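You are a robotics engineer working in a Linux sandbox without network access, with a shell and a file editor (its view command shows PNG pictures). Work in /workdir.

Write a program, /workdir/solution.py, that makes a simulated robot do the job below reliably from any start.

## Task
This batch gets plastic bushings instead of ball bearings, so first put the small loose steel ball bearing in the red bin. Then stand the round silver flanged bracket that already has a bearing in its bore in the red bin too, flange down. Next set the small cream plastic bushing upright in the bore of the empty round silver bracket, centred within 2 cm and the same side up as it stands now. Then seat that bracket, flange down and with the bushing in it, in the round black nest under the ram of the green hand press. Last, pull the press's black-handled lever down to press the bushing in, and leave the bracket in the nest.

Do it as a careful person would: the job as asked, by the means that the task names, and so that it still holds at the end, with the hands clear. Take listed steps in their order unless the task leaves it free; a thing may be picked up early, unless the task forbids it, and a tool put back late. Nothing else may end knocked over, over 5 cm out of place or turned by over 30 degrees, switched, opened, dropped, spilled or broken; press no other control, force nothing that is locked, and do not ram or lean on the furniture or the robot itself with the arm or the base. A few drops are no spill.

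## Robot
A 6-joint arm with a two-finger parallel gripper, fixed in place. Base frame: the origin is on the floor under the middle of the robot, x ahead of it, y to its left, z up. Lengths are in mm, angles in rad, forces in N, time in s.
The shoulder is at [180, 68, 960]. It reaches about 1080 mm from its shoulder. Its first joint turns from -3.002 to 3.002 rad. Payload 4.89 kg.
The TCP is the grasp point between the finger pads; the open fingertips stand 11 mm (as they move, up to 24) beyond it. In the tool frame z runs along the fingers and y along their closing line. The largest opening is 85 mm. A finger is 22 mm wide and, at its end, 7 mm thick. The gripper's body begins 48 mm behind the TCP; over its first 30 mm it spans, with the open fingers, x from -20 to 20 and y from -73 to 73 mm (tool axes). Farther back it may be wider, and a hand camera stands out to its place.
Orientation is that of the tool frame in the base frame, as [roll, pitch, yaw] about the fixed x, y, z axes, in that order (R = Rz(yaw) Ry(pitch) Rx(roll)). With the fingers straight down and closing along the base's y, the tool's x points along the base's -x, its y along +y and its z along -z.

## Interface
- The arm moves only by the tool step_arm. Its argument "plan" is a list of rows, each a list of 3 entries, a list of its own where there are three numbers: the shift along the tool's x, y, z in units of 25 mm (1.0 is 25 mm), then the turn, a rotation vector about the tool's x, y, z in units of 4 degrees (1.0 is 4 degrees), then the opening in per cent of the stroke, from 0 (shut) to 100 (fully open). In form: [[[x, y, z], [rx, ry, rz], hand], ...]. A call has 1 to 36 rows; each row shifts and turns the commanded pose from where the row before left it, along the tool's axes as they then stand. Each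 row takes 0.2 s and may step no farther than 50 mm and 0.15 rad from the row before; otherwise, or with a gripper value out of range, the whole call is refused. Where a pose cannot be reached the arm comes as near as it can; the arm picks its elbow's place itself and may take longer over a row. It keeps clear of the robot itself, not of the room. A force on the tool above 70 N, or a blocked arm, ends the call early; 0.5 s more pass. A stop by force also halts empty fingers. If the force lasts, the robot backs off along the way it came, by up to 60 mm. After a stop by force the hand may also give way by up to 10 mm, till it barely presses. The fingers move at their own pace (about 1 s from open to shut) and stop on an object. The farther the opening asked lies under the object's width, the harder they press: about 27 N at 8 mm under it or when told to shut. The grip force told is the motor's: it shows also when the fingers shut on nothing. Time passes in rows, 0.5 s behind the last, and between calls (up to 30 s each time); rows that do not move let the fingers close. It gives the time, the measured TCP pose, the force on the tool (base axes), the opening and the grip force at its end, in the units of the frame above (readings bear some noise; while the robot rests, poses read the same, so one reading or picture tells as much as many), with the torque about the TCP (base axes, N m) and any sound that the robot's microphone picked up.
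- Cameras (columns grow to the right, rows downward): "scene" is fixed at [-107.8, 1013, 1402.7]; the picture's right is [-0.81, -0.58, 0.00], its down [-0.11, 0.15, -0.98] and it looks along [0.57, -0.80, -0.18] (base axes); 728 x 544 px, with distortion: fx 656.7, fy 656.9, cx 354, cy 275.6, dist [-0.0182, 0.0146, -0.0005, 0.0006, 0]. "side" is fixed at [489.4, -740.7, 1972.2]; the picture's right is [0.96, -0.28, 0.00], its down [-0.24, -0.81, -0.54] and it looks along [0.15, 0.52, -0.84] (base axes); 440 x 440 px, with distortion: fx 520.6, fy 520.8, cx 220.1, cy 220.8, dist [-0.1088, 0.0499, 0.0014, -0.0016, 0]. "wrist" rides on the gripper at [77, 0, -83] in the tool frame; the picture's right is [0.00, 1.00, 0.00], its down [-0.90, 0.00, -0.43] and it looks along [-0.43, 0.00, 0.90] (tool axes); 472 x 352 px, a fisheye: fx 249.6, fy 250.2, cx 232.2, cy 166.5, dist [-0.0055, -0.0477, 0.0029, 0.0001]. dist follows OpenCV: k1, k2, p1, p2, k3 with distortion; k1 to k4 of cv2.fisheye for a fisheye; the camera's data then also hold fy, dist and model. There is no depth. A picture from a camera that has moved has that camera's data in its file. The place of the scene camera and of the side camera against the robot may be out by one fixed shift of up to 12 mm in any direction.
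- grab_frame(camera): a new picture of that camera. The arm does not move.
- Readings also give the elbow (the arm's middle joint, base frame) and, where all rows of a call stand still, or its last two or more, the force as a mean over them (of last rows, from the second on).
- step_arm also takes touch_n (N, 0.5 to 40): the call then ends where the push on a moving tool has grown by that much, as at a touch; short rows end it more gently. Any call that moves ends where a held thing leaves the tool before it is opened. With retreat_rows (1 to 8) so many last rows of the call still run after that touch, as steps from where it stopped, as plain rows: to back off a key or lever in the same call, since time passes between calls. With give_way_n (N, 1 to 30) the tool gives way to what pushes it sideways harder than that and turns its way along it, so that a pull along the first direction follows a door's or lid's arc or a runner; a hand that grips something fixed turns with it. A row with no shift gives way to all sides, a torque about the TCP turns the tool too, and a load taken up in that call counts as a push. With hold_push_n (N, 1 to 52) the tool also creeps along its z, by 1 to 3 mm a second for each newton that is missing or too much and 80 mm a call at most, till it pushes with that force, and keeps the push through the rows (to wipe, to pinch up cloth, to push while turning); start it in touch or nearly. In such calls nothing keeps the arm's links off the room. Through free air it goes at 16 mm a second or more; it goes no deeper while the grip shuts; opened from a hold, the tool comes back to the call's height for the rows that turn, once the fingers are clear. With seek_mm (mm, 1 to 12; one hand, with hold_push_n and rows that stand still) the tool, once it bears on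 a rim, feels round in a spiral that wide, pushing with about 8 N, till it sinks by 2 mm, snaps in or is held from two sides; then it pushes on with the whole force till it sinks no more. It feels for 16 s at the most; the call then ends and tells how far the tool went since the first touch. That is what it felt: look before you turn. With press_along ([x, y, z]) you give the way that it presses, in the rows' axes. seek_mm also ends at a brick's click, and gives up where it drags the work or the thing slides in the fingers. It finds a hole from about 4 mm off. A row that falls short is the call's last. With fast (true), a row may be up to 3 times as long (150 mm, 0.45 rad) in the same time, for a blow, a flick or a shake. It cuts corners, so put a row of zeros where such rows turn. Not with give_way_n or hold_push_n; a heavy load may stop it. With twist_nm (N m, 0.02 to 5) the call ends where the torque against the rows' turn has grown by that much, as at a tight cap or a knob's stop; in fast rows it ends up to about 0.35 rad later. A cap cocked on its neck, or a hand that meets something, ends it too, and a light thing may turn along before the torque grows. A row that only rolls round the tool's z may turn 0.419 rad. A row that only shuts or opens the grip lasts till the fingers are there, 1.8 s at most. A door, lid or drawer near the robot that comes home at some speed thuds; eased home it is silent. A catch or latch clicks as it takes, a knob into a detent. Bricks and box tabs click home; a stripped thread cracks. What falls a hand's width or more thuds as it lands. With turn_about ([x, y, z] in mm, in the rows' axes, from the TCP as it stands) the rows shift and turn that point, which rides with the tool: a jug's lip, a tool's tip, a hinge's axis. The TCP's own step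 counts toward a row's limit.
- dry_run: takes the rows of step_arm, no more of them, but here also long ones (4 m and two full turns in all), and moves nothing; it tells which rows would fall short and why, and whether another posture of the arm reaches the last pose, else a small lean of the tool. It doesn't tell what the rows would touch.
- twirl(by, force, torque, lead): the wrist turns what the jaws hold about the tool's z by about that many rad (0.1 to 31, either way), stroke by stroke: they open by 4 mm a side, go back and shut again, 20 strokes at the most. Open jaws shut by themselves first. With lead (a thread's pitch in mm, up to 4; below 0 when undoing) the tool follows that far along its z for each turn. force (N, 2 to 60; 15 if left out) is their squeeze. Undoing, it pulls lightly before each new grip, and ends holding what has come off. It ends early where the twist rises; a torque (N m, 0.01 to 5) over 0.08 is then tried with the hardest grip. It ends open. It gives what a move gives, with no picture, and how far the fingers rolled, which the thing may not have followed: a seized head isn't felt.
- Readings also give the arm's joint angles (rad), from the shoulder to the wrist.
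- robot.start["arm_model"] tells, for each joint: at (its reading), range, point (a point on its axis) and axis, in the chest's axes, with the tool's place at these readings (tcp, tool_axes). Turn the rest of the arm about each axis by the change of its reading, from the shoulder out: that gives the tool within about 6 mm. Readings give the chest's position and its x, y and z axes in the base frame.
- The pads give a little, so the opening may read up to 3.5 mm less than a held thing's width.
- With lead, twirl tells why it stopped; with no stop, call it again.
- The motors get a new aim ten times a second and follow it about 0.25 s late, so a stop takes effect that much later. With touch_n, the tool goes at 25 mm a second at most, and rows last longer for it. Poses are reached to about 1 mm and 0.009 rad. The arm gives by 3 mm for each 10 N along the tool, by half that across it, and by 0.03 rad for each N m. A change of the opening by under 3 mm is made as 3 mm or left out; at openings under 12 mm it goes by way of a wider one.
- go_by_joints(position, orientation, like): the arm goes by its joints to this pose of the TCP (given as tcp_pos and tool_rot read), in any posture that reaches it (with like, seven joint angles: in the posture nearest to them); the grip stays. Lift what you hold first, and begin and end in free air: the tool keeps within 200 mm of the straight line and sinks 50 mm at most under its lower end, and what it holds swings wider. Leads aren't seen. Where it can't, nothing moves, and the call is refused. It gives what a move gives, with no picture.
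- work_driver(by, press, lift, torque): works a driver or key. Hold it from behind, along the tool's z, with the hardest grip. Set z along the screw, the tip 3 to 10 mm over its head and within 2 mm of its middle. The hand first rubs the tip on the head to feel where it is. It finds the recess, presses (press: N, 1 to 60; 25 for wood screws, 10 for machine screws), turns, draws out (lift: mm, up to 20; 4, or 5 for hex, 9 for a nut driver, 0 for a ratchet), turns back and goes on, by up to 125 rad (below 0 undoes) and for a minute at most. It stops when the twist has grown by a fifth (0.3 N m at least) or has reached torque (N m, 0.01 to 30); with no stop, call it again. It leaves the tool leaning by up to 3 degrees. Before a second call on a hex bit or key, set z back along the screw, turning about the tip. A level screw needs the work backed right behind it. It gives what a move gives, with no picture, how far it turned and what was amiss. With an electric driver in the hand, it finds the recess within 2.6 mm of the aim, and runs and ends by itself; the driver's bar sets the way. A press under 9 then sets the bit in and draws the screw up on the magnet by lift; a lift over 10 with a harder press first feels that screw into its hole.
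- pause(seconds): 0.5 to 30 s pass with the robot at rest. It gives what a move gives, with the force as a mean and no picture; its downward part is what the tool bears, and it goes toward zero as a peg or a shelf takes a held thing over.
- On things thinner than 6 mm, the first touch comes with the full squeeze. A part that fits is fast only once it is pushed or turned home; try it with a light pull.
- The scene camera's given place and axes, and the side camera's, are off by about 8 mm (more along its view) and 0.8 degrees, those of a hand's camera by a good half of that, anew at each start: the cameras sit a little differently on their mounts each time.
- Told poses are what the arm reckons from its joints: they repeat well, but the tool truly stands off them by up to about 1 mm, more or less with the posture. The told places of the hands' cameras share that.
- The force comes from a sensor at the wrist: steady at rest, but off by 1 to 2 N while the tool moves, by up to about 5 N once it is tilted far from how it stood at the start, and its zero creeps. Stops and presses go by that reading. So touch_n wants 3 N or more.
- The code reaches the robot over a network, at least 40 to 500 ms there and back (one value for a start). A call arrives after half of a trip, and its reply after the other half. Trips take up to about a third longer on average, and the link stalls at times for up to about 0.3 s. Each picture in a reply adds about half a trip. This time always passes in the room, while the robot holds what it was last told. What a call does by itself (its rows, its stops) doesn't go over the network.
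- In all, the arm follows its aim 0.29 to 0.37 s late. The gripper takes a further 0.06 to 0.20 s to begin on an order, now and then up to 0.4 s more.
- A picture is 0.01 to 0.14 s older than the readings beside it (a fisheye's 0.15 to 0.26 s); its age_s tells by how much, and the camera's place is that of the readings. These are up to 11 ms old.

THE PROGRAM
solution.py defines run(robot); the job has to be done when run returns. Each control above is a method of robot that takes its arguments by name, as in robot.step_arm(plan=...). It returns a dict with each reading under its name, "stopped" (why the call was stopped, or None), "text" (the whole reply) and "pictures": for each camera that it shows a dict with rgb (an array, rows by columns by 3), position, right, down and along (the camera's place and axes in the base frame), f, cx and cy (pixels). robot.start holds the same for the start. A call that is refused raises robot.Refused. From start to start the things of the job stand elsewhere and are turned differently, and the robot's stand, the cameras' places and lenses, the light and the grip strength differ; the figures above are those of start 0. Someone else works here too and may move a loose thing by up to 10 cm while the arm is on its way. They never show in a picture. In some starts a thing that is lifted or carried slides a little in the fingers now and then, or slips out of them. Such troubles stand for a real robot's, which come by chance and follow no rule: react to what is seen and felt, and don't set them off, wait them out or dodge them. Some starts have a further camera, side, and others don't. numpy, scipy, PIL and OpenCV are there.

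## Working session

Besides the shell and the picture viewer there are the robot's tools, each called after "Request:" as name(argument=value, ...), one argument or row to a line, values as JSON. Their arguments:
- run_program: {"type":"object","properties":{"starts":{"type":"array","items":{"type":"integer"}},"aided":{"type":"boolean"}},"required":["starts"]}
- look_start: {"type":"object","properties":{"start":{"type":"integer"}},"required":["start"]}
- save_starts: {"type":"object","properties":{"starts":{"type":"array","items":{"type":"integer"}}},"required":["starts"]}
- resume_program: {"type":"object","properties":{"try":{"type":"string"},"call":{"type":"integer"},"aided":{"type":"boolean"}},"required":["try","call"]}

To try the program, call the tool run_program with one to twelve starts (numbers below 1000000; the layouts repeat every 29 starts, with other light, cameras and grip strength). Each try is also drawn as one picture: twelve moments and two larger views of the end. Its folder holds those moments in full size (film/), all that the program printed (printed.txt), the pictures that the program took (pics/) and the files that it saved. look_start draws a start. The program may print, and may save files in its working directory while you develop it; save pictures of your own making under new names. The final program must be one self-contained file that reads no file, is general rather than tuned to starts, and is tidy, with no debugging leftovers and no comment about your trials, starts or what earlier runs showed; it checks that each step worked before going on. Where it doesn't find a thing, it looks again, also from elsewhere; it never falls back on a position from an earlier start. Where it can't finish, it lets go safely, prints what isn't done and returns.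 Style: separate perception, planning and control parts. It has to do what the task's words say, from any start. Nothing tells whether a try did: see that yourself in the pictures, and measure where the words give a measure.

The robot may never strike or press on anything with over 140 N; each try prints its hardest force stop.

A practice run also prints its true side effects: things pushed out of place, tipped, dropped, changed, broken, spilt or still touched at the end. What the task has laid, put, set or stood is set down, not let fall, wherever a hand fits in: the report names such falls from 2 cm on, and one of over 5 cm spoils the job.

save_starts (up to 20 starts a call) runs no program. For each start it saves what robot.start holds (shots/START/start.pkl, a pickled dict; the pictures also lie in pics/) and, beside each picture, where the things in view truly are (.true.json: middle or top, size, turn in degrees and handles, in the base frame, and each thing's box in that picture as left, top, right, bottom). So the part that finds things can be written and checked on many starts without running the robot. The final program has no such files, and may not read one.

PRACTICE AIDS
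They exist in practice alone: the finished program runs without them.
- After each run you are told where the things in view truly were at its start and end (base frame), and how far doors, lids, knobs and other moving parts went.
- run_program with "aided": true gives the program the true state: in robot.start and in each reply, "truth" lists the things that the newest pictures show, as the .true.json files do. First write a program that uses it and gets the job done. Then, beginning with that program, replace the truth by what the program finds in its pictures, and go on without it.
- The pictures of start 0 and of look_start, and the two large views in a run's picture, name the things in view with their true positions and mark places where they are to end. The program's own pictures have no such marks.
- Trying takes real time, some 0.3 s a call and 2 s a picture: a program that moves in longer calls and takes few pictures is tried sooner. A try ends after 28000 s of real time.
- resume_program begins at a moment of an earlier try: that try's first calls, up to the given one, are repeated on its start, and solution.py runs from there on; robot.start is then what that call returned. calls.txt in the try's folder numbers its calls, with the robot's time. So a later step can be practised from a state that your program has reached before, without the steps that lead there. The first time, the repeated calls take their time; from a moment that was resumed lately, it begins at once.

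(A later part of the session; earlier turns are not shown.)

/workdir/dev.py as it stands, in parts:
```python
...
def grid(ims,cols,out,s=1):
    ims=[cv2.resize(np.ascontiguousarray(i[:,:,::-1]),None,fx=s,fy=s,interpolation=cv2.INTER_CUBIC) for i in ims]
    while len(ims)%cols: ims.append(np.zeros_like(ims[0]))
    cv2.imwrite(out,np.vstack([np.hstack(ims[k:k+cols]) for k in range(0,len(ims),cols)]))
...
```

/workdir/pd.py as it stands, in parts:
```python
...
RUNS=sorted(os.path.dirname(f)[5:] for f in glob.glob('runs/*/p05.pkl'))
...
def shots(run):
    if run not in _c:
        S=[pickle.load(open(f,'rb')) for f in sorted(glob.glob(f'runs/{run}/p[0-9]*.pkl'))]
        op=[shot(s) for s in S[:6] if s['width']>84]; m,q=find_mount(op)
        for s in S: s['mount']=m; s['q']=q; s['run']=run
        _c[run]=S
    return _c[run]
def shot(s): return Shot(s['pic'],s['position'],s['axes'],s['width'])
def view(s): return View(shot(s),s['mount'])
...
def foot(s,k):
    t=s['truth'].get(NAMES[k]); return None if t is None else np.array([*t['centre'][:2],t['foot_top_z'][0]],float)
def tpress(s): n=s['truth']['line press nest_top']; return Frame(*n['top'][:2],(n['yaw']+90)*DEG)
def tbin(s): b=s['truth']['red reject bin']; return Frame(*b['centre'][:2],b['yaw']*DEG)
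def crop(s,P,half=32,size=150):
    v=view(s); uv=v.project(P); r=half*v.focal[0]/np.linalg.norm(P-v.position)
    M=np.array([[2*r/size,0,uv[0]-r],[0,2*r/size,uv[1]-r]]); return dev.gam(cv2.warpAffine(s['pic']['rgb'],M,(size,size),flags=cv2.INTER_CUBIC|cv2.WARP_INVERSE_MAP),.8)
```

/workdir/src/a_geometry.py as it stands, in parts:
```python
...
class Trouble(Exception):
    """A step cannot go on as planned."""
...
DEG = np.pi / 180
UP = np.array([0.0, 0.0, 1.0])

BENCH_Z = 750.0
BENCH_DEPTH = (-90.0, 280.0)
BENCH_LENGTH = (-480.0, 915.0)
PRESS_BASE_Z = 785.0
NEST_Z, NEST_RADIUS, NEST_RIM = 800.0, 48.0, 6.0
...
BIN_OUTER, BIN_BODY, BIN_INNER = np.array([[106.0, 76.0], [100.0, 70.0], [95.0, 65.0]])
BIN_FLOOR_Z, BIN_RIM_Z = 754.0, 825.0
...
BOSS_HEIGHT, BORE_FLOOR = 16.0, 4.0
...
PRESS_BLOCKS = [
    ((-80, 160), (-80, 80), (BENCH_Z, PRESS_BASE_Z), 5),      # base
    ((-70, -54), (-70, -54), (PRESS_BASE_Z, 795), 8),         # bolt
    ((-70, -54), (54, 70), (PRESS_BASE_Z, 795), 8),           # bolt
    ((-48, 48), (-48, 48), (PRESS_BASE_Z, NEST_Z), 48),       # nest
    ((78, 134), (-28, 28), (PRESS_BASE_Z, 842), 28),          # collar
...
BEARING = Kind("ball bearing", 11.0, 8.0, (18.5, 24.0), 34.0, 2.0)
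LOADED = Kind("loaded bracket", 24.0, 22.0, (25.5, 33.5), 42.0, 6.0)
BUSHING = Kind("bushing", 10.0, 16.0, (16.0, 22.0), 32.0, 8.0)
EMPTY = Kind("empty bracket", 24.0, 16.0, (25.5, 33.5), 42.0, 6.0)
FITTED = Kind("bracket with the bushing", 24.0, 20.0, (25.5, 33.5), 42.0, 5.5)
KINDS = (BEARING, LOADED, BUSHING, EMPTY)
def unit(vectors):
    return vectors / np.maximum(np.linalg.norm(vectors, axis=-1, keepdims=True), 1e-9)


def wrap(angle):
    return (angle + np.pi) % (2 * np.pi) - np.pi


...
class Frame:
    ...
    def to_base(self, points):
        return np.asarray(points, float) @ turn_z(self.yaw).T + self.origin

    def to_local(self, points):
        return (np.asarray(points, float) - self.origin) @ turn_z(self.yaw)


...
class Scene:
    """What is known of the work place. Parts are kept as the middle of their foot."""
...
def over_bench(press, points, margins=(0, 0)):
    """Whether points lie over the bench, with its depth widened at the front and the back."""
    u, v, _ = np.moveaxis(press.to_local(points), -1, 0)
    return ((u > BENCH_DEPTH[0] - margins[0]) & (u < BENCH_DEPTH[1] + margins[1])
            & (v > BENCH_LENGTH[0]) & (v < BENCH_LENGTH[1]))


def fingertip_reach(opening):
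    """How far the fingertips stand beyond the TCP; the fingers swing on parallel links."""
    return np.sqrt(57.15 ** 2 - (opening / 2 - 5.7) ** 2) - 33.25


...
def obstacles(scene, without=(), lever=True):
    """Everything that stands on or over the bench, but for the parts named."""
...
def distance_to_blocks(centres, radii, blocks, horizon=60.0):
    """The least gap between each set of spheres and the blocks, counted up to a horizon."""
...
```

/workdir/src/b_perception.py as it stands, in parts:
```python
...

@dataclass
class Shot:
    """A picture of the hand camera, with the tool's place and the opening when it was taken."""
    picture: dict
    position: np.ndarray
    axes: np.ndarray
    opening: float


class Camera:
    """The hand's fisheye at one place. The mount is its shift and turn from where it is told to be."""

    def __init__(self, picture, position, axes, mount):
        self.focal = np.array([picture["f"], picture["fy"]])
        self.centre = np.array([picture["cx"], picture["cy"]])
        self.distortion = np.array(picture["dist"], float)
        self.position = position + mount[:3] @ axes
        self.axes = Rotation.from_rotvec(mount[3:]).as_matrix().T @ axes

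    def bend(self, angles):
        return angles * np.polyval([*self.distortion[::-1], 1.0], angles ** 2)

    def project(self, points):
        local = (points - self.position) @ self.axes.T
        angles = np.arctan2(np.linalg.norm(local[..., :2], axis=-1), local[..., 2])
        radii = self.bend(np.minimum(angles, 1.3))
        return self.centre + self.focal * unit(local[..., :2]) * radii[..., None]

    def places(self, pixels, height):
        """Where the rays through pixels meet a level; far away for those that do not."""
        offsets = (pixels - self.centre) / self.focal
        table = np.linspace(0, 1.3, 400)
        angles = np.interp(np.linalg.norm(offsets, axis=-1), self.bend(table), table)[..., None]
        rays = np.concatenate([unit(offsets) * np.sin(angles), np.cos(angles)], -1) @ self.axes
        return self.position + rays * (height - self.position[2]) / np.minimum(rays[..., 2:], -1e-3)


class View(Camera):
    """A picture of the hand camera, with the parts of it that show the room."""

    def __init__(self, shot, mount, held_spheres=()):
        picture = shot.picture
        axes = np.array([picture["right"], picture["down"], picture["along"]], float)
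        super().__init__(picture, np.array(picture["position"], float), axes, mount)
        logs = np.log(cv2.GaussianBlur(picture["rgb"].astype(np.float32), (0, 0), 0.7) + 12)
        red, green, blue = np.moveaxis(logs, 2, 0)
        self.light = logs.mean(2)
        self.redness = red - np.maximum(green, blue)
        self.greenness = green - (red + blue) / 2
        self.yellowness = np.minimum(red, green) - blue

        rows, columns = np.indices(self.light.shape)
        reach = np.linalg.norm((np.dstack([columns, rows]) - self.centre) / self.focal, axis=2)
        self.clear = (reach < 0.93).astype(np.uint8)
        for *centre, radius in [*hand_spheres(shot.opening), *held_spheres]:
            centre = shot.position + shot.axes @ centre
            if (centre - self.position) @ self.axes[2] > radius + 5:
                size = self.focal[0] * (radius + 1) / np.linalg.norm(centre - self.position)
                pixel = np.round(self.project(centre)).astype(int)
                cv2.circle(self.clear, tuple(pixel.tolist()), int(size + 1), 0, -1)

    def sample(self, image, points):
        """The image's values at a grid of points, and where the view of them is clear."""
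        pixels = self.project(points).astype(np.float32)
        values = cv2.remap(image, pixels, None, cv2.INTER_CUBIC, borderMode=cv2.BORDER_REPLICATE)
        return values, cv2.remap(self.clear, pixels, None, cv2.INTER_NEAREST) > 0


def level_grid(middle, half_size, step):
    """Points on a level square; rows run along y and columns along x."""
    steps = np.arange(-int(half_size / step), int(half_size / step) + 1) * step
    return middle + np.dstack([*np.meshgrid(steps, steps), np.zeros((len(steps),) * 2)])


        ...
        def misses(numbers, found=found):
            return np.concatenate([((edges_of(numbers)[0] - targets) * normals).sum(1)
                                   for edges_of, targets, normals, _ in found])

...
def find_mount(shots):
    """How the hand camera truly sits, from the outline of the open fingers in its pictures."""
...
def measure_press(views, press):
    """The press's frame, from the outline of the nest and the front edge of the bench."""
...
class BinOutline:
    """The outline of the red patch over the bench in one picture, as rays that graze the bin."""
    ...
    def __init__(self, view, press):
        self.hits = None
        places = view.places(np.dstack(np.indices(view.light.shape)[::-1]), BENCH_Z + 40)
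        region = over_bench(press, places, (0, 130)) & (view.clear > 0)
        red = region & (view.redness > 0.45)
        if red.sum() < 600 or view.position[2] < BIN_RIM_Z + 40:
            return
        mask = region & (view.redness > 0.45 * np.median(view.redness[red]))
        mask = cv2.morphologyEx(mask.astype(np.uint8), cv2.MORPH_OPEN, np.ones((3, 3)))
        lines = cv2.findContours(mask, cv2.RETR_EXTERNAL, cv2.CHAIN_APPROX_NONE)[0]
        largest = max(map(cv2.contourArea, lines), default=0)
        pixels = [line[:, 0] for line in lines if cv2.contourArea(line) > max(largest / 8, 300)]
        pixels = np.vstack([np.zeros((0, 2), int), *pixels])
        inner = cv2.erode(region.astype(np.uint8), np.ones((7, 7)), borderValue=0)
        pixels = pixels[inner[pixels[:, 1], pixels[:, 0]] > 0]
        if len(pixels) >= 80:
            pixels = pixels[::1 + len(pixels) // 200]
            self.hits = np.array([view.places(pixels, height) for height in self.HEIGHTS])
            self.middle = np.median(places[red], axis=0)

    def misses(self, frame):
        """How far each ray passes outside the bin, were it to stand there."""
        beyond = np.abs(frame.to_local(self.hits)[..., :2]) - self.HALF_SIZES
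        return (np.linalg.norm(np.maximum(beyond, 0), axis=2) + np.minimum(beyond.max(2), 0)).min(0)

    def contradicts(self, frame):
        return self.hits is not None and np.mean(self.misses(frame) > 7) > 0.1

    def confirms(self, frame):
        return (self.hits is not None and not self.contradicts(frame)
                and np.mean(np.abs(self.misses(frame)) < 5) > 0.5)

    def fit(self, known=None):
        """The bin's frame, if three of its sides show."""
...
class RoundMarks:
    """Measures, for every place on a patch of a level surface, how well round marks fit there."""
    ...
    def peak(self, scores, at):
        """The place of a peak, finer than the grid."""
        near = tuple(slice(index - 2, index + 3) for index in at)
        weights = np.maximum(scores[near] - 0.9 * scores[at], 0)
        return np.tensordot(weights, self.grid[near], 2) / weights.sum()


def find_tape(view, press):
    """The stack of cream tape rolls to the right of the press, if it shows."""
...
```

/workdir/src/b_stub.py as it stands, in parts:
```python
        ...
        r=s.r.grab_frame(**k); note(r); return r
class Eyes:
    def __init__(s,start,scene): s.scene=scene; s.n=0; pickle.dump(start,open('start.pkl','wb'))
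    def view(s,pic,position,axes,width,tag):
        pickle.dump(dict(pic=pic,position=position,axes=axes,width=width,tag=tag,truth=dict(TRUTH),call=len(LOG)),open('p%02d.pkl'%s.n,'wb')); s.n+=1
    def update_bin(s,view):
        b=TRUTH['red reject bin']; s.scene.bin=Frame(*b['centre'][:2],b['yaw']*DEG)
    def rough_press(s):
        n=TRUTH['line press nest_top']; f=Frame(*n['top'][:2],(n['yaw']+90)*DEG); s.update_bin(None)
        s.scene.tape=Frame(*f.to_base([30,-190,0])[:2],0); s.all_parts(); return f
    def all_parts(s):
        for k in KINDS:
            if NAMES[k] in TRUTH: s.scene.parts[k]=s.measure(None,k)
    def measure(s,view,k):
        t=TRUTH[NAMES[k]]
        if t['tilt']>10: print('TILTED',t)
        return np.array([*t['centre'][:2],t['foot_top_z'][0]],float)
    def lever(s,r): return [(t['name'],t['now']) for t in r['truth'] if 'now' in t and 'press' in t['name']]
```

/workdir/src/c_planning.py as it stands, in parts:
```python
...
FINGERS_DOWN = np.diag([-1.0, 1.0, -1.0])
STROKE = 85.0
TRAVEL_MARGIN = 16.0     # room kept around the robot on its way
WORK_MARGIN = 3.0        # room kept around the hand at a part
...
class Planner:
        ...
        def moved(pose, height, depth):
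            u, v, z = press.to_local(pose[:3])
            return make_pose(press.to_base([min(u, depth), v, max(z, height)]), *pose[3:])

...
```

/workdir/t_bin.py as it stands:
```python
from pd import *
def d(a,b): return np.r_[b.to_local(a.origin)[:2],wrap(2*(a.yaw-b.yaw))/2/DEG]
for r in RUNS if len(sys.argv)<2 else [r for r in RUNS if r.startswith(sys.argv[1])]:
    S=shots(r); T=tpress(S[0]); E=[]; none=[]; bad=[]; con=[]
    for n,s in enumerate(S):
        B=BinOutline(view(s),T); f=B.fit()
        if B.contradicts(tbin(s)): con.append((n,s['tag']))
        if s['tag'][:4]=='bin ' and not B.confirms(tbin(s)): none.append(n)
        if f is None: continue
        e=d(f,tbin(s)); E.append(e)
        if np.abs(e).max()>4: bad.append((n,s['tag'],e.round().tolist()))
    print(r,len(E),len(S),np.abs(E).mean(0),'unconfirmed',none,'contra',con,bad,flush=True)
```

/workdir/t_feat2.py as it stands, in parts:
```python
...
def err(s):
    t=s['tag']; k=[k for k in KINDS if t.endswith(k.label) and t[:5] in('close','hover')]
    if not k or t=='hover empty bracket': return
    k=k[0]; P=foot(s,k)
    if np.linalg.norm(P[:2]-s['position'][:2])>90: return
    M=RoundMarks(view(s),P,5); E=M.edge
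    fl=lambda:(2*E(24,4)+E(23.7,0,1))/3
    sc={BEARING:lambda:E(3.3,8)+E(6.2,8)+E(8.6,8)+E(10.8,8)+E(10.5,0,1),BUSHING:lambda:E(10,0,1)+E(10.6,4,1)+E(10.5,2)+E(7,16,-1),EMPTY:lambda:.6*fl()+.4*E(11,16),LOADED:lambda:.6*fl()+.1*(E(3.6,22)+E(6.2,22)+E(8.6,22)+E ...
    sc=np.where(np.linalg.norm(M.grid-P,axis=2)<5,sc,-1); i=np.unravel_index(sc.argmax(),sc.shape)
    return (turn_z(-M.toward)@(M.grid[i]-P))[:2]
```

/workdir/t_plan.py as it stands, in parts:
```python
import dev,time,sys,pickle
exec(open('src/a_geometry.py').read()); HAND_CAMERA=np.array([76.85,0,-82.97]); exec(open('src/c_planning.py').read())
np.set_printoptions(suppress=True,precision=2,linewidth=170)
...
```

```bash
cd /workdir && python - <<'E'
from pd import *
ims=[]
def add(r,j,uv=None,k=None,z=6):
    s=shots(r)[j]; P=tpress(s).to_base([*uv,750]) if uv else foot(s,k); im=crop(s,P+z*UP,36,150); cv2.putText(im,r[-2:]+':%d'%j,(2,12),0,.4,(255,255,0),1); ims.append(im)
add('009_start1',4,k=EMPTY); add('010_start15',7,(-43,351)); add('010_start5',3,k=LOADED); add('010_start25',3,k=LOADED)
add('008_start0',3,(-79,142)); add('008_start0',8,(-79,142)); add('010_start19',8,(-79,142)); add('010_start23',5,(180,379))
s=shots('010_start15')[7]; print([(k.label,tpress(s).to_local(foot(s,k)).round()) for k in KINDS])
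for kk,tag in ((BUSHING,'close bushing'),(BEARING,'close ball bearing'),(BEARING,'inbin ball bearing'),(LOADED,'inbin loaded bracket')):
  for r in RUNS:
    j=[j for j,s in enumerate(shots(r)) if s['tag']==tag][0]; add(r,j,k=kk)
dev.grid(ims,8,'v/a.png')
E
```

```text
[('ball bearing', array([197.,  78., 750.])), ('loaded bracket', array([-44., 344., 750.])), ('bushing', array([ -2., 265., 750.])), ('empty bracket', array([-25., 203., 750.]))]
```

View /workdir/v/a.png

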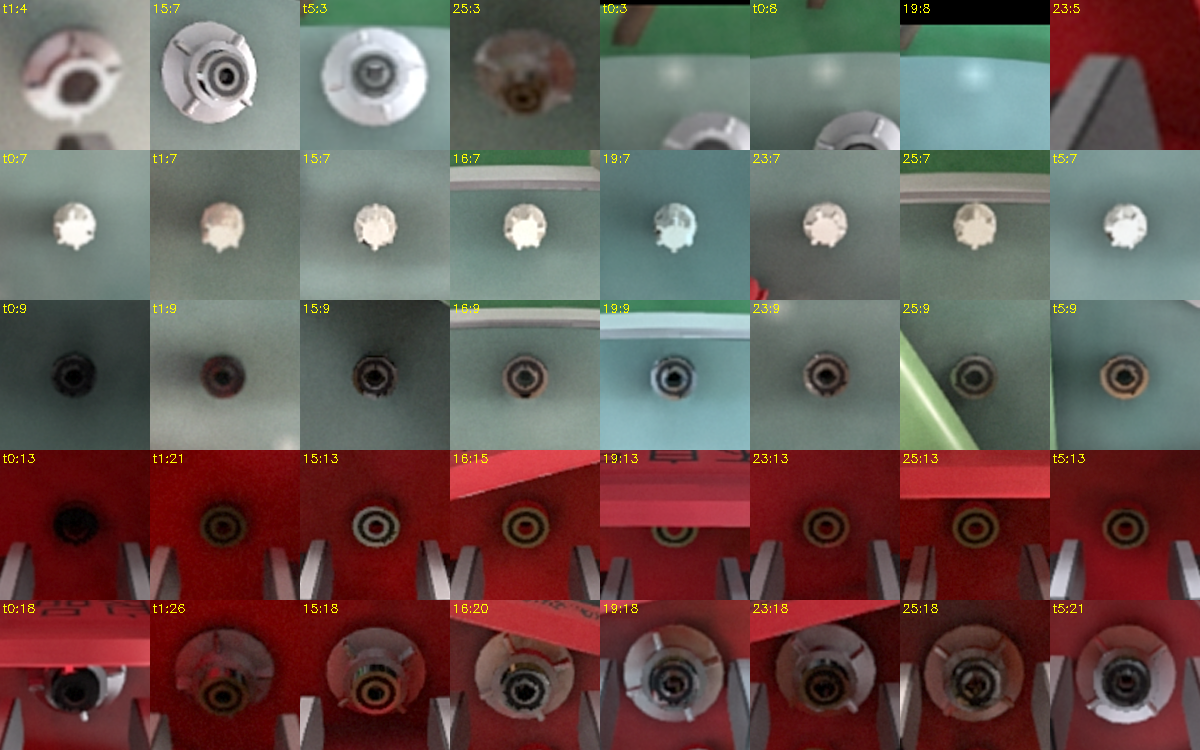

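```bash
cd /workdir && python - <<'E'
s=open('src/b_perception.py').read()
a=s.index('@dataclass\nclass Sighting')
s=s[:a]+'''@dataclass
class Sighting:
    kind: Kind
    foot: np.ndarray
    score: float


def find_parts(view, middle, reach, least=0.25):
    """The parts that stand upright near a place and at its height, the surest first."""
    marks = RoundMarks(view, middle, reach)
    edge, tone = marks.edge, marks.tone
    flange = (2 * edge(24, 4) + edge(23.7, 0, 1)) / 3
    bore = (2 * edge(11, BOSS_HEIGHT) + edge(14.3, BOSS_HEIGHT)) / 3
    inner_race = (edge(3.6, LOADED.height) + edge(6.2, LOADED.height)) / 2
    outer_race = (edge(8.6, LOADED.height) + edge(10.7, LOADED.height, -1)) / 2
    bracket = 0.6 * flange + 0.4 * np.maximum(bore, (inner_race + outer_race) / 2)
    bracket *= flange > least
    core = tone(0, 21, 2) - tone(19, 4)

    bearing = (sum(edge(radius, 8) for radius in (3.3, 6.2, 8.6, 10.8)) + edge(10.5, 0, 1)) / 5
    bearing *= np.clip((tone(16, 4) - tone(7.4, 8, 1.0)) / 0.2 + 0.6, 0, 1)
    bushing = (edge(10, 0, 1) + edge(10.6, 4, 1) + edge(10.5, 2) + edge(7, 16, -1)) / 4
    bushing *= np.clip((tone(7, 8, 1.2) - tone(16, 7)) / 0.3, 0, 1)

    def kind_at(at):
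        if bracket[at] < scores[at]:
            return BEARING if bearing[at] > bushing[at] else BUSHING
        if core[at] > 0.05:
            return FITTED
        return LOADED if (inner_race[at] - 0.31) / 0.2 - (core[at] + 0.8) / 0.8 > 0 else EMPTY

    # What lies in a bracket's bore looks like a loose part, so plain brackets go first.
    plain = bracket > 0.38
    scores = np.where(plain, bracket, np.max([bracket, bearing, bushing], axis=0))
    ranks = scores + plain
    peaks = (scores > least) & (ranks == cv2.dilate(ranks, np.ones((5, 5))))
    peaks &= np.linalg.norm(marks.grid - middle, axis=2) <= reach
    found = []
    for at in sorted(zip(*np.nonzero(peaks)), key=lambda at: -ranks[at]):
        kind = kind_at(at)
        foot = marks.peak(bracket if plain[at] else scores, at)
        if all(np.linalg.norm(foot - other.foot) > 0.8 * (other.kind.radius + kind.radius)
               for other in found):
            found.append(Sighting(kind, foot, float(scores[at])))
    return found
'''
open('src/b_perception.py','w').write(s)
E
cat > t_parts.py <<'E'
from pd import *
for r in RUNS if len(sys.argv)<2 else [r for r in RUNS if r.startswith(sys.argv[1])]:
    S=shots(r); T=tpress(S[0]); best={}; false=[]; t0=time.time(); n=0
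    for j,s in enumerate(S):
        tag=s['tag']
        if tag[:5] not in('surve','close','hover','inbin','fitte','end') and tag!='seated2' or tag=='hover empty bracket': continue
        sc=Scene(T,tbin(s)); v=view(s); n+=1
        if tag=='survey': mid=v.places(v.centre+[0,-10],750.); reach=230
        else: k=([k for k in KINDS if tag.endswith(k.label)] or [EMPTY])[0]; mid=foot(s,k); reach=115 if tag[0]=='c' else 25
        for p in find_parts(v,mid,reach,.25):
            sight=np.linspace(p.foot+8*UP,v.position,40)[None]
            if not over_bench(T,p.foot) or reach>30 and distance_to_blocks(sight,np.zeros(1),obstacles(sc))[0]<2: continue
            near=[k for k in KINDS if foot(s,k) is not None and np.linalg.norm(foot(s,k)-p.foot)<6]
            if p.kind in near and len(near)==1 or (p.kind is FITTED and len(near)==2): best.setdefault((tag[:2],p.kind.label[:3]),[]).append(round(p.score*100))
            else: false.append((j,tag[:2],p.kind.label[:3],round(p.score*100),[k.label[:3] for k in near] or T.to_local(p.foot)[:2].round().tolist()))
    print(r,' '.join('%s.%s:%d-%d'%(*k,min(v),max(v)) for k,v in sorted(best.items())),'FALSE',str(false).replace("'","").replace('.0',''),flush=True)
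E
(python t_parts.py 00 > /tmp/a.txt &  python t_parts.py 010 > /tmp/b.txt; wait; cat /tmp/a.txt /tmp/b.txt)
```

```text
008_start0 cl.bal:60-60 cl.bra:70-70 cl.bus:67-70 cl.emp:72-72 cl.loa:64-65 fi.bra:64-64 ho.bal:53-53 ho.bus:57-57 ho.loa:65-65 in.bal:30-30 su.bal:63-63 su.bus:58-58 su.emp:56-62 su.loa:52-60 FALSE [(3, su, bus, 44, [-80, 142]), (4, su, bal, 29, [158, 512]), (4, su, emp, 28, [110, 468]), (4, su, bal, 26, [50, 554]), (5, su, bus, 26, [186, 361]), (5, su, bus, 26, [209, 344]), (5, su, bra, 25, [215, 642]), (8, cl, bus, 40, [-80, 143]), (14, cl, bus, 40, [-80, 143]), (18, in, bal, 32, [166, 379])]
009_start1 cl.bal:60-64 cl.bra:67-67 cl.bus:63-64 cl.emp:72-72 cl.loa:58-60 en.bra:41-41 fi.bra:56-56 ho.bal:62-67 ho.bus:59-59 ho.loa:48-48 in.bal:44-44 in.loa:43-43 se.bra:32-32 su.bal:41-58 su.bus:59-59 su.emp:45-60 su.loa:43-51 FALSE [(3, su, bus, 39, [-79, 142]), (3, su, bus, 25, [216, 327]), (4, su, emp, 28, [28, 303])]
010_start15 cl.bal:56-56 cl.bra:62-62 cl.bus:46-62 cl.emp:64-67 cl.loa:68-70 en.bra:43-43 fi.bra:61-61 ho.bal:59-59 ho.bus:58-58 ho.loa:69-69 in.loa:54-54 se.bra:37-37 su.bal:40-40 su.bus:51-65 su.emp:60-65 su.loa:56-65 FALSE [(3, su, bus, 38, [-79, 143]), (3, su, bus, 29, [209, 329]), (4, su, bal, 26, [125, 298]), (6, cl, bus, 32, [-79, 148]), (13, in, bus, 50, [bal]), (25, cl, bus, 34, [-79, 146])]
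010_start16 cl.bal:62-68 cl.bra:68-68 cl.bus:67-68 cl.emp:61-63 cl.loa:71-71 en.bra:42-42 fi.bra:56-56 ho.bal:70-70 ho.bus:56-56 ho.loa:58-58 in.bal:48-48 in.loa:47-47 se.bra:36-36 su.bal:45-56 su.bus:55-70 su.emp:54-59 FALSE [(3, su, bus, 35, [-79, 142]), (4, su, bal, 28, [97, 258]), (11, cl, bus, 27, [-80, 149])]
010_start19 cl.bal:68-68 cl.bra:70-70 cl.bus:61-62 cl.emp:74-74 cl.loa:72-73 en.bra:43-43 fi.bra:57-57 ho.bal:65-65 ho.bus:55-55 ho.loa:71-71 in.bal:31-31 in.loa:54-54 se.bra:38-38 su.bal:57-57 su.bus:49-65 su.emp:60-66 su.loa:63-63 FALSE [(3, su, bus, 36, [-79, 142]), (4, su, bal, 26, [215, 155]), (8, cl, bus, 37, [-79, 142]), (14, cl, bus, 34, [-79, 142])]
010_start23 cl.bal:65-65 cl.bus:65-66 cl.emp:63-64 cl.loa:64-70 ho.bal:71-71 ho.bus:60-60 ho.loa:64-64 in.bal:56-56 in.loa:47-47 su.bal:48-55 su.bus:45-64 su.emp:59-62 su.loa:46-46 FALSE [(3, su, bus, 39, [-80, 143]), (4, su, bra, 39, [loa]), (5, su, bus, 37, [180, 379]), (5, su, bus, 27, [179, 361]), (9, cl, bus, 31, [-83, 145]), (14, cl, bus, 28, [73, 161])]
010_start25 cl.bal:61-61 cl.bra:65-65 cl.bus:58-61 cl.emp:66-66 cl.loa:65-70 en.bra:41-41 fi.bra:55-55 ho.bal:64-64 ho.bus:51-51 ho.loa:57-57 in.bal:56-56 in.loa:47-47 se.bra:35-35 su.bal:33-33 su.bus:56-59 su.emp:52-59 FALSE [(3, su, emp, 39, [loa]), (3, su, bus, 37, [-78, 142]), (4, su, bal, 27, [179, 360])]
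010_start5 cl.bal:53-66 cl.bra:70-70 cl.bus:69-77 cl.emp:72-72 cl.loa:68-71 en.bra:48-48 fi.bra:63-63 ho.bal:72-72 ho.bus:55-57 ho.loa:64-64 in.bal:66-66 in.loa:62-62 se.bra:39-39 su.bus:75-75 su.emp:57-60 FALSE [(3, su, emp, 65, [loa]), (3, su, bus, 56, [bal]), (3, su, bal, 38, [156, 356]), (4, su, bus, 29, [171, 206]), (4, su, bus, 27, [170, 189])]
```

```bash
cd /workdir && cat > t_feat3.py <<'E'
from pd import *
rows={}
for r in RUNS:
    S=shots(r); T=tpress(S[0])
    for j,s in enumerate(S):
        tag=s['tag']
        if tag[:5] not in('surve','close','hover','inbin') or tag=='hover empty bracket': continue
        v=view(s); sc=Scene(T,tbin(s)); B=obstacles(sc)
        for name,P in (('bal',foot(s,BEARING)),('bus',foot(s,BUSHING)),('hl',T.to_base([-79,143,750]))):
            if P is None: continue
            if name=='bus' and np.linalg.norm(P-foot(s,EMPTY))<10: continue
            d=v.position-P
            if np.hypot(*d[:2])>.8*d[2] or d[2]>400: continue
            if not v.sample(v.light,level_grid(P,14,7))[1].all(): continue
            if distance_to_blocks(np.linspace(P+8*UP,v.position,40)[None],np.zeros(1),B)[0]<5: continue
            m=RoundMarks(v,P,5); e,t=m.edge,m.tone
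            be=(sum(e(q,8) for q in (3.3,6.2,8.6,10.8))+e(10.5,0,1))/5; bu=(e(10,0,1)+e(10.6,4,1)+e(10.5,2)+e(7,16,-1))/4
            sc_=(be if name=='bal' else bu)*(np.linalg.norm(m.grid-P,axis=2)<4); at=np.unravel_index(sc_.argmax(),sc_.shape)
            o=t(16,6)[at]
            rows.setdefault((name,'bin' if P[2]>752 else tag[:2]),[]).append([be[at],bu[at],t(0,14,3)[at]-o,t(0,8,1.3)[at]-o,t(4.7,8,.8)[at]-o,t(7.4,8,.8)[at]-o,t(9.7,8,.8)[at]-o,t(8,3,.8)[at]-t(13,3,.8)[at],t(7.4,8,.6)[at]-(t(4.7,8,.6)[at]+t(9.7,8,.6)[at])/2])
print('be bu top3 c t4.7 t7.4 t9.7 step seal')
for k,a in sorted(rows.items()):
    a=np.array(a); print(k,len(a),' '.join('[%.2f %.2f]'%(x,y) for x,y in zip(a.min(0),a.max(0))))
E
python t_feat3.py
```

```text
be bu top3 c t4.7 t7.4 t9.7 step seal
('bal', 'bin') 13 [0.29 0.68] [0.25 0.59] [-0.36 0.83] [-0.63 -0.08] [-0.40 1.26] [-0.48 0.63] [-0.35 1.22] [-0.33 0.65] [-0.89 -0.11]
('bal', 'cl') 13 [0.56 0.70] [0.40 0.73] [-1.18 -0.31] [-1.74 -0.33] [-0.99 -0.20] [-1.04 -0.37] [-0.72 0.03] [-0.91 -0.18] [-0.56 -0.21]
('bal', 'ho') 10 [0.52 0.72] [0.28 0.52] [-0.87 0.13] [-1.29 -0.28] [-0.76 0.44] [-0.80 -0.14] [-0.58 0.43] [-0.59 0.03] [-0.71 -0.14]
('bal', 'su') 16 [0.45 0.73] [0.22 0.70] [-0.86 0.57] [-1.34 0.37] [-0.87 0.64] [-0.78 0.56] [-0.55 0.62] [-0.56 0.29] [-0.31 0.01]
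('bus', 'cl') 20 [0.16 0.38] [0.54 0.75] [0.54 0.93] [0.52 0.96] [0.51 0.87] [0.48 0.75] [0.35 0.57] [0.40 0.79] [-0.02 0.11]
('bus', 'ho') 9 [0.16 0.25] [0.52 0.59] [0.67 0.93] [0.66 0.93] [0.53 0.84] [0.55 0.81] [0.41 0.69] [0.42 0.62] [0.01 0.07]
('bus', 'in') 1 [0.25 0.25] [0.41 0.41] [0.72 0.72] [0.80 0.80] [0.61 0.61] [0.32 0.32] [0.19 0.19] [0.28 0.28] [-0.09 -0.09]
('bus', 'su') 14 [0.05 0.55] [0.30 0.75] [0.34 1.02] [0.09 1.05] [-0.04 1.03] [0.02 0.97] [0.04 0.72] [-0.16 0.83] [-0.04 0.11]
('hl', 'cl') 15 [0.04 0.34] [0.19 0.35] [-0.06 0.42] [0.03 0.50] [0.02 0.39] [0.00 0.29] [-0.02 0.24] [0.01 0.23] [-0.03 0.04]
('hl', 'ho') 4 [0.04 0.21] [0.20 0.31] [-0.07 0.20] [-0.44 0.33] [-0.19 0.27] [-0.20 0.15] [-0.10 0.11] [-0.22 0.14] [-0.06 -0.01]
('hl', 'su') 15 [0.00 0.35] [0.04 0.37] [0.17 0.42] [0.31 0.51] [0.28 0.41] [0.23 0.29] [0.12 0.18] [0.19 0.25] [0.00 0.02]
```

```bash
cd /workdir && python - <<'E'
s=open('src/b_perception.py').read()
a=s.index('    bearing = (sum(edge(radius, 8)'); b=s.index('    def kind_at(at):')
s=s[:a]+'''    dark_seal = (tone(4.7, 8, 0.6) + tone(9.7, 8, 0.6)) / 2 - tone(7.4, 8, 0.6)
    paleness = tone(8, 3, 0.8) - tone(13, 3, 0.8)
    bearing = (sum(edge(radius, 8) for radius in (3.3, 6.2, 8.6, 10.8)) + edge(10.5, 0, 1)) / 5
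    bearing *= np.clip(0.7 + 3 * dark_seal, 0, 1)
    bushing = (edge(10, 0, 1) + edge(10.6, 4, 1) + edge(10.5, 2) + edge(7, 16, -1)) / 4
    bushing *= np.clip(4 * paleness - 0.45 - 5 * np.maximum(dark_seal, 0), 0, 1)

'''+s[b:]
open('src/b_perception.py','w').write(s)
E
(python t_parts.py 00 > /tmp/a.txt &  python t_parts.py 010 > /tmp/b.txt; wait; cat /tmp/a.txt /tmp/b.txt); python - <<'E'
import os; os.chdir('/workdir')
from pd import *
ims=[]
for r in RUNS:
    S=shots(r); T=tpress(S[0])
    for n,s in enumerate(S):
        v=view(s); B=BinOutline(v,T)
        if B.contradicts(tbin(s)):
            im=dev.gam(s['pic']['rgb']).copy(); m=B.misses(tbin(s))
            for p,mm in zip(v.project(B.hits[0]),m): cv2.circle(im,tuple(int(x) for x in p),2,(255,255,0) if mm>7 else (0,255,255),-1)
            cv2.putText(im,r[-2:]+':%d %s'%(n,s['tag']),(2,20),0,.7,(255,255,255),2); ims.append(im)
print(len(ims)); dev.grid(ims[:12],4,'v/a.png',.66)
E
```

```text
008_start0 cl.bal:60-60 cl.bra:70-70 cl.bus:67-70 cl.emp:72-72 cl.loa:64-65 fi.bra:64-64 ho.bal:53-53 ho.bus:57-57 ho.loa:65-65 in.bal:30-30 su.bal:53-59 su.bus:58-58 su.emp:56-62 su.loa:52-60 FALSE [(3, su, bal, 31, [-80, 142]), (4, su, emp, 28, [110, 468]), (4, su, bal, 27, [-1, 415]), (4, su, bal, 26, [118, 207]), (5, su, bal, 31, [-0, 419]), (5, su, bus, 26, [187, 362]), (5, su, bra, 25, [215, 642]), (6, cl, bal, 26, [-3, 414]), (8, cl, bal, 27, [-80, 143]), (14, cl, bal, 28, [-80, 143]), (18, in, bal, 26, [168, 378]), (25, cl, bal, 26, [-3, 414])]
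009_start1 cl.bal:60-64 cl.bra:67-67 cl.bus:63-64 cl.emp:72-72 cl.loa:58-60 en.bra:41-41 fi.bra:56-56 ho.bal:62-67 ho.bus:59-59 ho.loa:48-48 in.bal:44-44 in.loa:43-43 se.bra:32-32 su.bal:38-52 su.bus:51-51 su.emp:45-60 su.loa:43-51 FALSE [(3, su, bal, 26, [-79, 142]), (4, su, bal, 28, [189, 527]), (4, su, emp, 28, [28, 303]), (5, su, bal, 28, [0, 418])]
010_start15 cl.bal:56-56 cl.bra:62-62 cl.bus:46-62 cl.emp:64-67 cl.loa:68-70 en.bra:43-43 fi.bra:61-61 ho.bal:59-59 ho.bus:58-58 ho.loa:69-69 in.bal:58-58 in.loa:54-54 se.bra:37-37 su.bal:40-40 su.bus:51-65 su.emp:60-65 su.loa:56-65 FALSE [(3, su, bal, 26, [-79, 143]), (4, su, bal, 27, [-0, 415]), (4, su, bal, 26, [124, 298]), (5, su, bal, 30, [0, 419])]
010_start16 cl.bal:62-68 cl.bra:68-68 cl.bus:67-68 cl.emp:61-63 cl.loa:71-71 en.bra:42-42 fi.bra:56-56 ho.bal:70-70 ho.bus:56-56 ho.loa:58-58 in.bal:60-60 in.loa:47-47 se.bra:36-36 su.bal:45-56 su.bus:55-70 su.emp:54-59 FALSE [(3, su, bal, 26, [-78, 143]), (4, su, bal, 28, [179, 376]), (4, su, bal, 26, [1, 415]), (4, su, bal, 26, [96, 259]), (4, su, bal, 25, [228, 326]), (5, su, bal, 30, [0, 420])]
010_start19 cl.bal:68-68 cl.bra:70-70 cl.bus:61-62 cl.emp:74-74 cl.loa:72-73 en.bra:43-43 fi.bra:57-57 ho.bal:65-65 ho.bus:55-55 ho.loa:71-71 in.bal:31-31 in.loa:54-54 se.bra:38-38 su.bal:57-57 su.bus:49-65 su.emp:60-66 su.loa:63-63 FALSE [(3, su, bal, 29, [-78, 142]), (4, su, bal, 32, [178, 375]), (4, su, bal, 32, [1, 415]), (4, su, bal, 26, [118, 207]), (5, su, bal, 34, [1, 419]), (5, su, bal, 28, [90, 469]), (8, cl, bal, 27, [-78, 142]), (9, cl, bal, 27, [-4, 414]), (14, cl, bal, 27, [-78, 142])]
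010_start23 cl.bal:65-65 cl.bus:65-66 cl.emp:63-64 cl.loa:64-70 ho.bal:71-71 ho.bus:60-60 ho.loa:64-64 in.bal:56-56 in.loa:47-47 su.bal:48-55 su.bus:44-64 su.emp:59-62 su.loa:46-46 FALSE [(3, su, bal, 28, [-80, 143]), (4, su, bra, 39, [loa]), (4, su, bal, 26, [-1, 415]), (5, su, bus, 37, [180, 379]), (5, su, bal, 30, [-1, 419]), (9, cl, bal, 30, [-82, 144])]
010_start25 cl.bal:61-61 cl.bra:65-65 cl.bus:58-61 cl.emp:66-66 cl.loa:65-70 en.bra:41-41 fi.bra:55-55 ho.bal:70-70 ho.bus:51-51 ho.loa:57-57 in.bal:56-56 in.loa:47-47 se.bra:35-35 su.bal:34-34 su.bus:56-59 su.emp:52-59 FALSE [(3, su, emp, 39, [loa]), (3, su, bal, 26, [-78, 143]), (5, su, bal, 30, [1, 419]), (19, cl, bal, 25, [-83, 147])]
010_start5 cl.bal:53-66 cl.bra:70-70 cl.bus:69-77 cl.emp:72-72 cl.loa:68-71 en.bra:48-48 fi.bra:63-63 ho.bal:72-72 ho.bus:55-57 ho.loa:64-64 in.bal:66-66 in.loa:62-62 se.bra:39-39 su.bal:60-60 su.bus:75-75 su.emp:57-60 FALSE [(3, su, emp, 65, [loa]), (3, su, bal, 38, [156, 355]), (4, su, bal, 32, [178, 376]), (4, su, bal, 31, [0, 415]), (4, su, bus, 29, [171, 206]), (4, su, bal, 28, [228, 326]), (5, su, bal, 34, [-0, 419]), (5, su, bal, 29, [89, 469]), (6, cl, bal, 28, [180, 375]), (6, cl, bal, 27, [229, 326]), (7, cl, bal, 30, [-2, 421]), (22, cl, bal, 31, [-2, 421]), (26, cl, bal, 30, [-1, 420]), (32, cl, bal, 29, [180, 375]), (32, cl, bal, 26, [229, 326])]
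10
```

View /workdir/v/a.png

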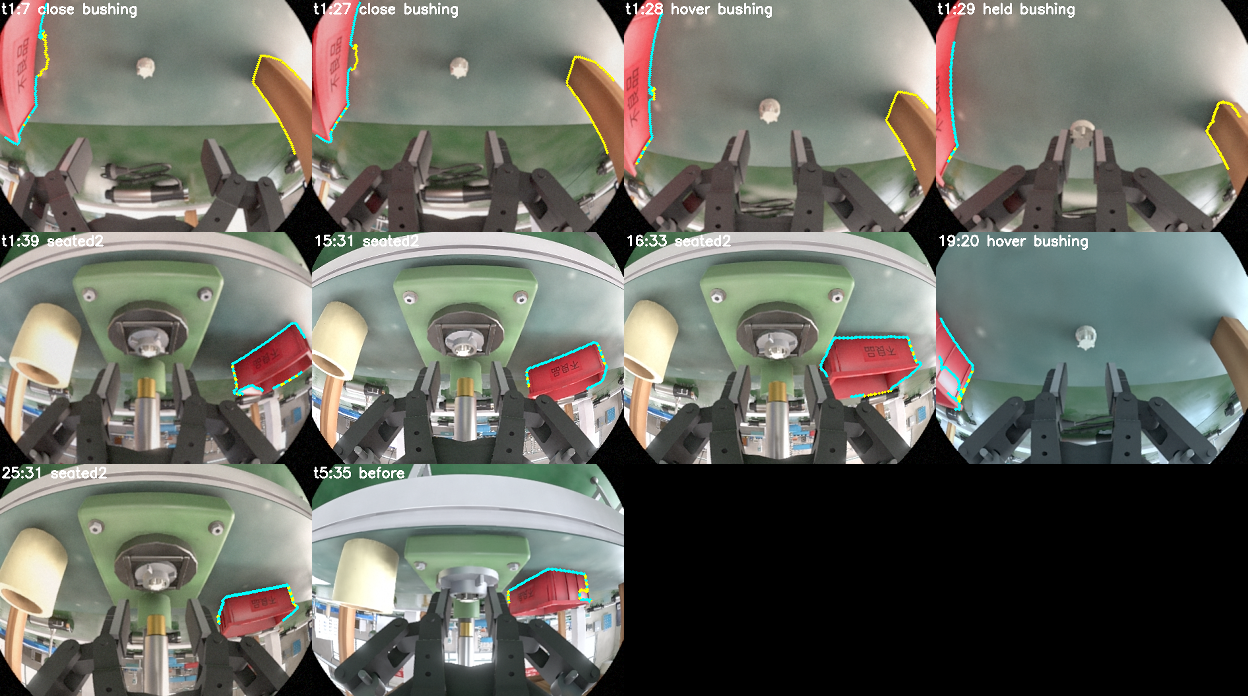

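```bash
cd /workdir && python - <<'E'
s=open('src/b_perception.py').read()
s=s.replace('''        self.redness = red - np.maximum(green, blue)
''','''        self.redness = red - np.maximum(2 * green - blue, blue)
''')
s=s.replace('''        region = over_bench(press, places, (0, 130)) & (view.clear > 0)
''','''        steep = unit(view.position - places)[..., 2] > 0.4
        region = over_bench(press, places, (0, 130)) & steep & (view.clear > 0)
''')
s=s.replace('''    bearing *= np.clip(0.7 + 3 * dark_seal, 0, 1)
''','''    bearing *= np.clip(0.45 + 3 * dark_seal + 1.5 * np.maximum(-paleness, 0), 0, 1)
''')
s+='''

class Eyes:
    """Keeps the scene up to date from the pictures of the hand camera."""

    LEAD_SCORE = 0.27      # worth a closer look, or enough for a part that is expected there
    SURE_SCORE = 0.40      # enough to name a part that is not expected there

    def __init__(self, scene):
        self.scene, self.mount = scene, np.zeros(6)
        self.open_shots, self.press_shots = [], []
        self.bin_seen_from = np.inf
        self.stray_red = None      # a red patch that the known place of the bin does not explain
        self.scores = {}

    def view(self, shot, held_spheres=()):
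        if shot.opening > STROKE - 1.5:
            self.open_shots.append(shot)
        return View(shot, self.mount, held_spheres)

    def measure_station(self):
        """Measure the camera's mount, and with it the press and the tape beside it."""
        mount, met = find_mount(self.open_shots)
        if met < 0.6:
            raise Trouble("the fingers do not show well in the hand camera")
        self.mount = mount
        views = [View(shot, mount) for shot in self.press_shots]
        press, met = measure_press(views, self.scene.press)
        if met < 0.45:
            raise Trouble("the nest does not show well")
        self.scene.press = press
        self.scene.tape = next(filter(None, (find_tape(view, press) for view in views[::-1])), None)

    def watch_bin(self, view):
        """Follow the bin, and take the parts in it along when it has been moved."""
        scene, known = self.scene, self.scene.bin
        outline = BinOutline(view, scene.press)
        frame = outline.fit(known)
        if not frame:
            if outline.hits is not None and (not known or outline.contradicts(known)):
                self.stray_red = outline.middle
            return
        self.stray_red = None
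        distance = np.linalg.norm(view.position - frame.origin - BIN_RIM_Z * UP)
        if known and outline.confirms(known) and distance > self.bin_seen_from:
            return
        if known:
            frame.yaw = known.yaw + wrap(2 * (frame.yaw - known.yaw)) / 2
            for kind, foot in scene.parts.items():
                if in_bin(scene, foot):
                    scene.parts[kind] = frame.to_base(known.to_local(foot))
        scene.bin, self.bin_seen_from = frame, distance

    def sightings(self, view, place, reach):
        """The parts in plain sight near a place, whatever they stand on, the surest first."""
        scene, found = self.scene, []
        blocks = obstacles(scene, without=scene.parts)
        for level in np.unique(resting_height(scene, level_grid(place, reach, reach / 8))):
            middle = place * [1, 1, 0] + level * UP
            for sighting in find_parts(view, middle, reach, self.LEAD_SCORE):
                sight = np.linspace(sighting.foot + 10 * UP, view.position, 40)[None]
                if (abs(resting_height(scene, sighting.foot) - level) < 1
                        and over_bench(scene.press, sighting.foot, (4, 20))
                        and distance_to_blocks(sight, np.zeros(1), blocks)[0] > 0):
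                    found.append(sighting)
        return sorted(found, key=lambda sighting: -sighting.score)

    def identify(self, view, place, expected=()):
        """Note the part that stands in the middle of a close view."""
        parts = self.scene.parts
        for sighting in self.sightings(view, place, 20)[:1]:
            kind = sighting.kind
            least = self.scores[kind] if kind in parts else self.SURE_SCORE
            if kind in expected or sighting.score > least:
                parts[kind], self.scores[kind] = sighting.foot, sighting.score

    def measure(self, view, kind):
        """The place of a part that should stand about where it was last seen."""
        for sighting in self.sightings(view, self.scene.parts[kind], 12):
            if abs(sighting.kind.radius - kind.radius) < 5:
                return sighting.foot
        raise Trouble(f"the {kind.label} is not where it was")
'''
open('src/b_perception.py','w').write(s)

s=open('src/a_geometry.py').read()
s=s.replace('''def fingertip_reach(opening):''','''def in_bin(scene, points):
    if not scene.bin:
        return np.zeros(np.shape(points)[:-1], bool)
    return (np.abs(scene.bin.to_local(points)[..., :2]) < BIN_INNER).all(-1)


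def resting_height(scene, points):
    """The height of what a part would stand on at these places."""
    u, v, _ = np.moveaxis(scene.press.to_local(points), -1, 0)
    (front, back), (_, side), *_ = PRESS_BLOCKS[0]
    on_base = (u > front) & (u < back) & (np.abs(v) < side)
    return np.select([np.hypot(u, v) < NEST_RADIUS, on_base, in_bin(scene, points)],
                     [NEST_Z, PRESS_BASE_Z, BIN_FLOOR_Z], BENCH_Z)


def fingertip_reach(opening):''')
s=s.replace('''UP = np.array([0.0, 0.0, 1.0])
''','''UP = np.array([0.0, 0.0, 1.0])

STROKE = 85.0
''',1)
open('src/a_geometry.py','w').write(s)
s=open('src/c_planning.py').read()
s=s.replace('STROKE = 85.0\n','')
open('src/c_planning.py','w').write(s)
E
(python t_parts.py > /tmp/a.txt &  python t_bin.py > /tmp/b.txt; wait; sed 's/.*\(su.bal:[0-9-]*\).*FALSE/\1/' /tmp/a.txt; cat /tmp/b.txt)
```

```text
su.bal:63-63 [(4, su, bal, 28, [158, 512]), (4, su, emp, 28, [110, 468]), (5, su, bus, 26, [187, 362]), (5, su, bra, 25, [215, 642]), (18, in, bal, 32, [166, 379])]
su.bal:35-58 [(4, su, emp, 28, [28, 303])]
su.bal:40-40 [(4, su, bal, 26, [125, 298])]
su.bal:45-56 [(4, su, bal, 28, [97, 258])]
su.bal:57-57 []
su.bal:48-55 [(4, su, bra, 39, [loa]), (5, su, bus, 37, [180, 379])]
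su.bal:25-25 [(3, su, emp, 39, [loa])]
su.bal:60-60 [(3, su, emp, 65, [loa]), (3, su, bal, 38, [156, 356]), (4, su, bus, 29, [171, 206])]
008_start0 6 31 [1.16 0.89 0.54] unconfirmed [] contra [] []
009_start1 8 42 [2.67 1.48 0.37] unconfirmed [] contra [] []
010_start15 7 34 [1.08 0.68 0.18] unconfirmed [] contra [] []
010_start16 9 36 [0.57 1.28 0.35] unconfirmed [] contra [] []
010_start19 4 34 [1.09 2.41 0.82] unconfirmed [] contra [] []
010_start23 9 22 [0.48 0.61 0.4 ] unconfirmed [] contra [] []
010_start25 6 34 [1.08 1.53 0.44] unconfirmed [] contra [] []
010_start5 9 41 [1.32 0.74 0.31] unconfirmed [] contra [] []
```

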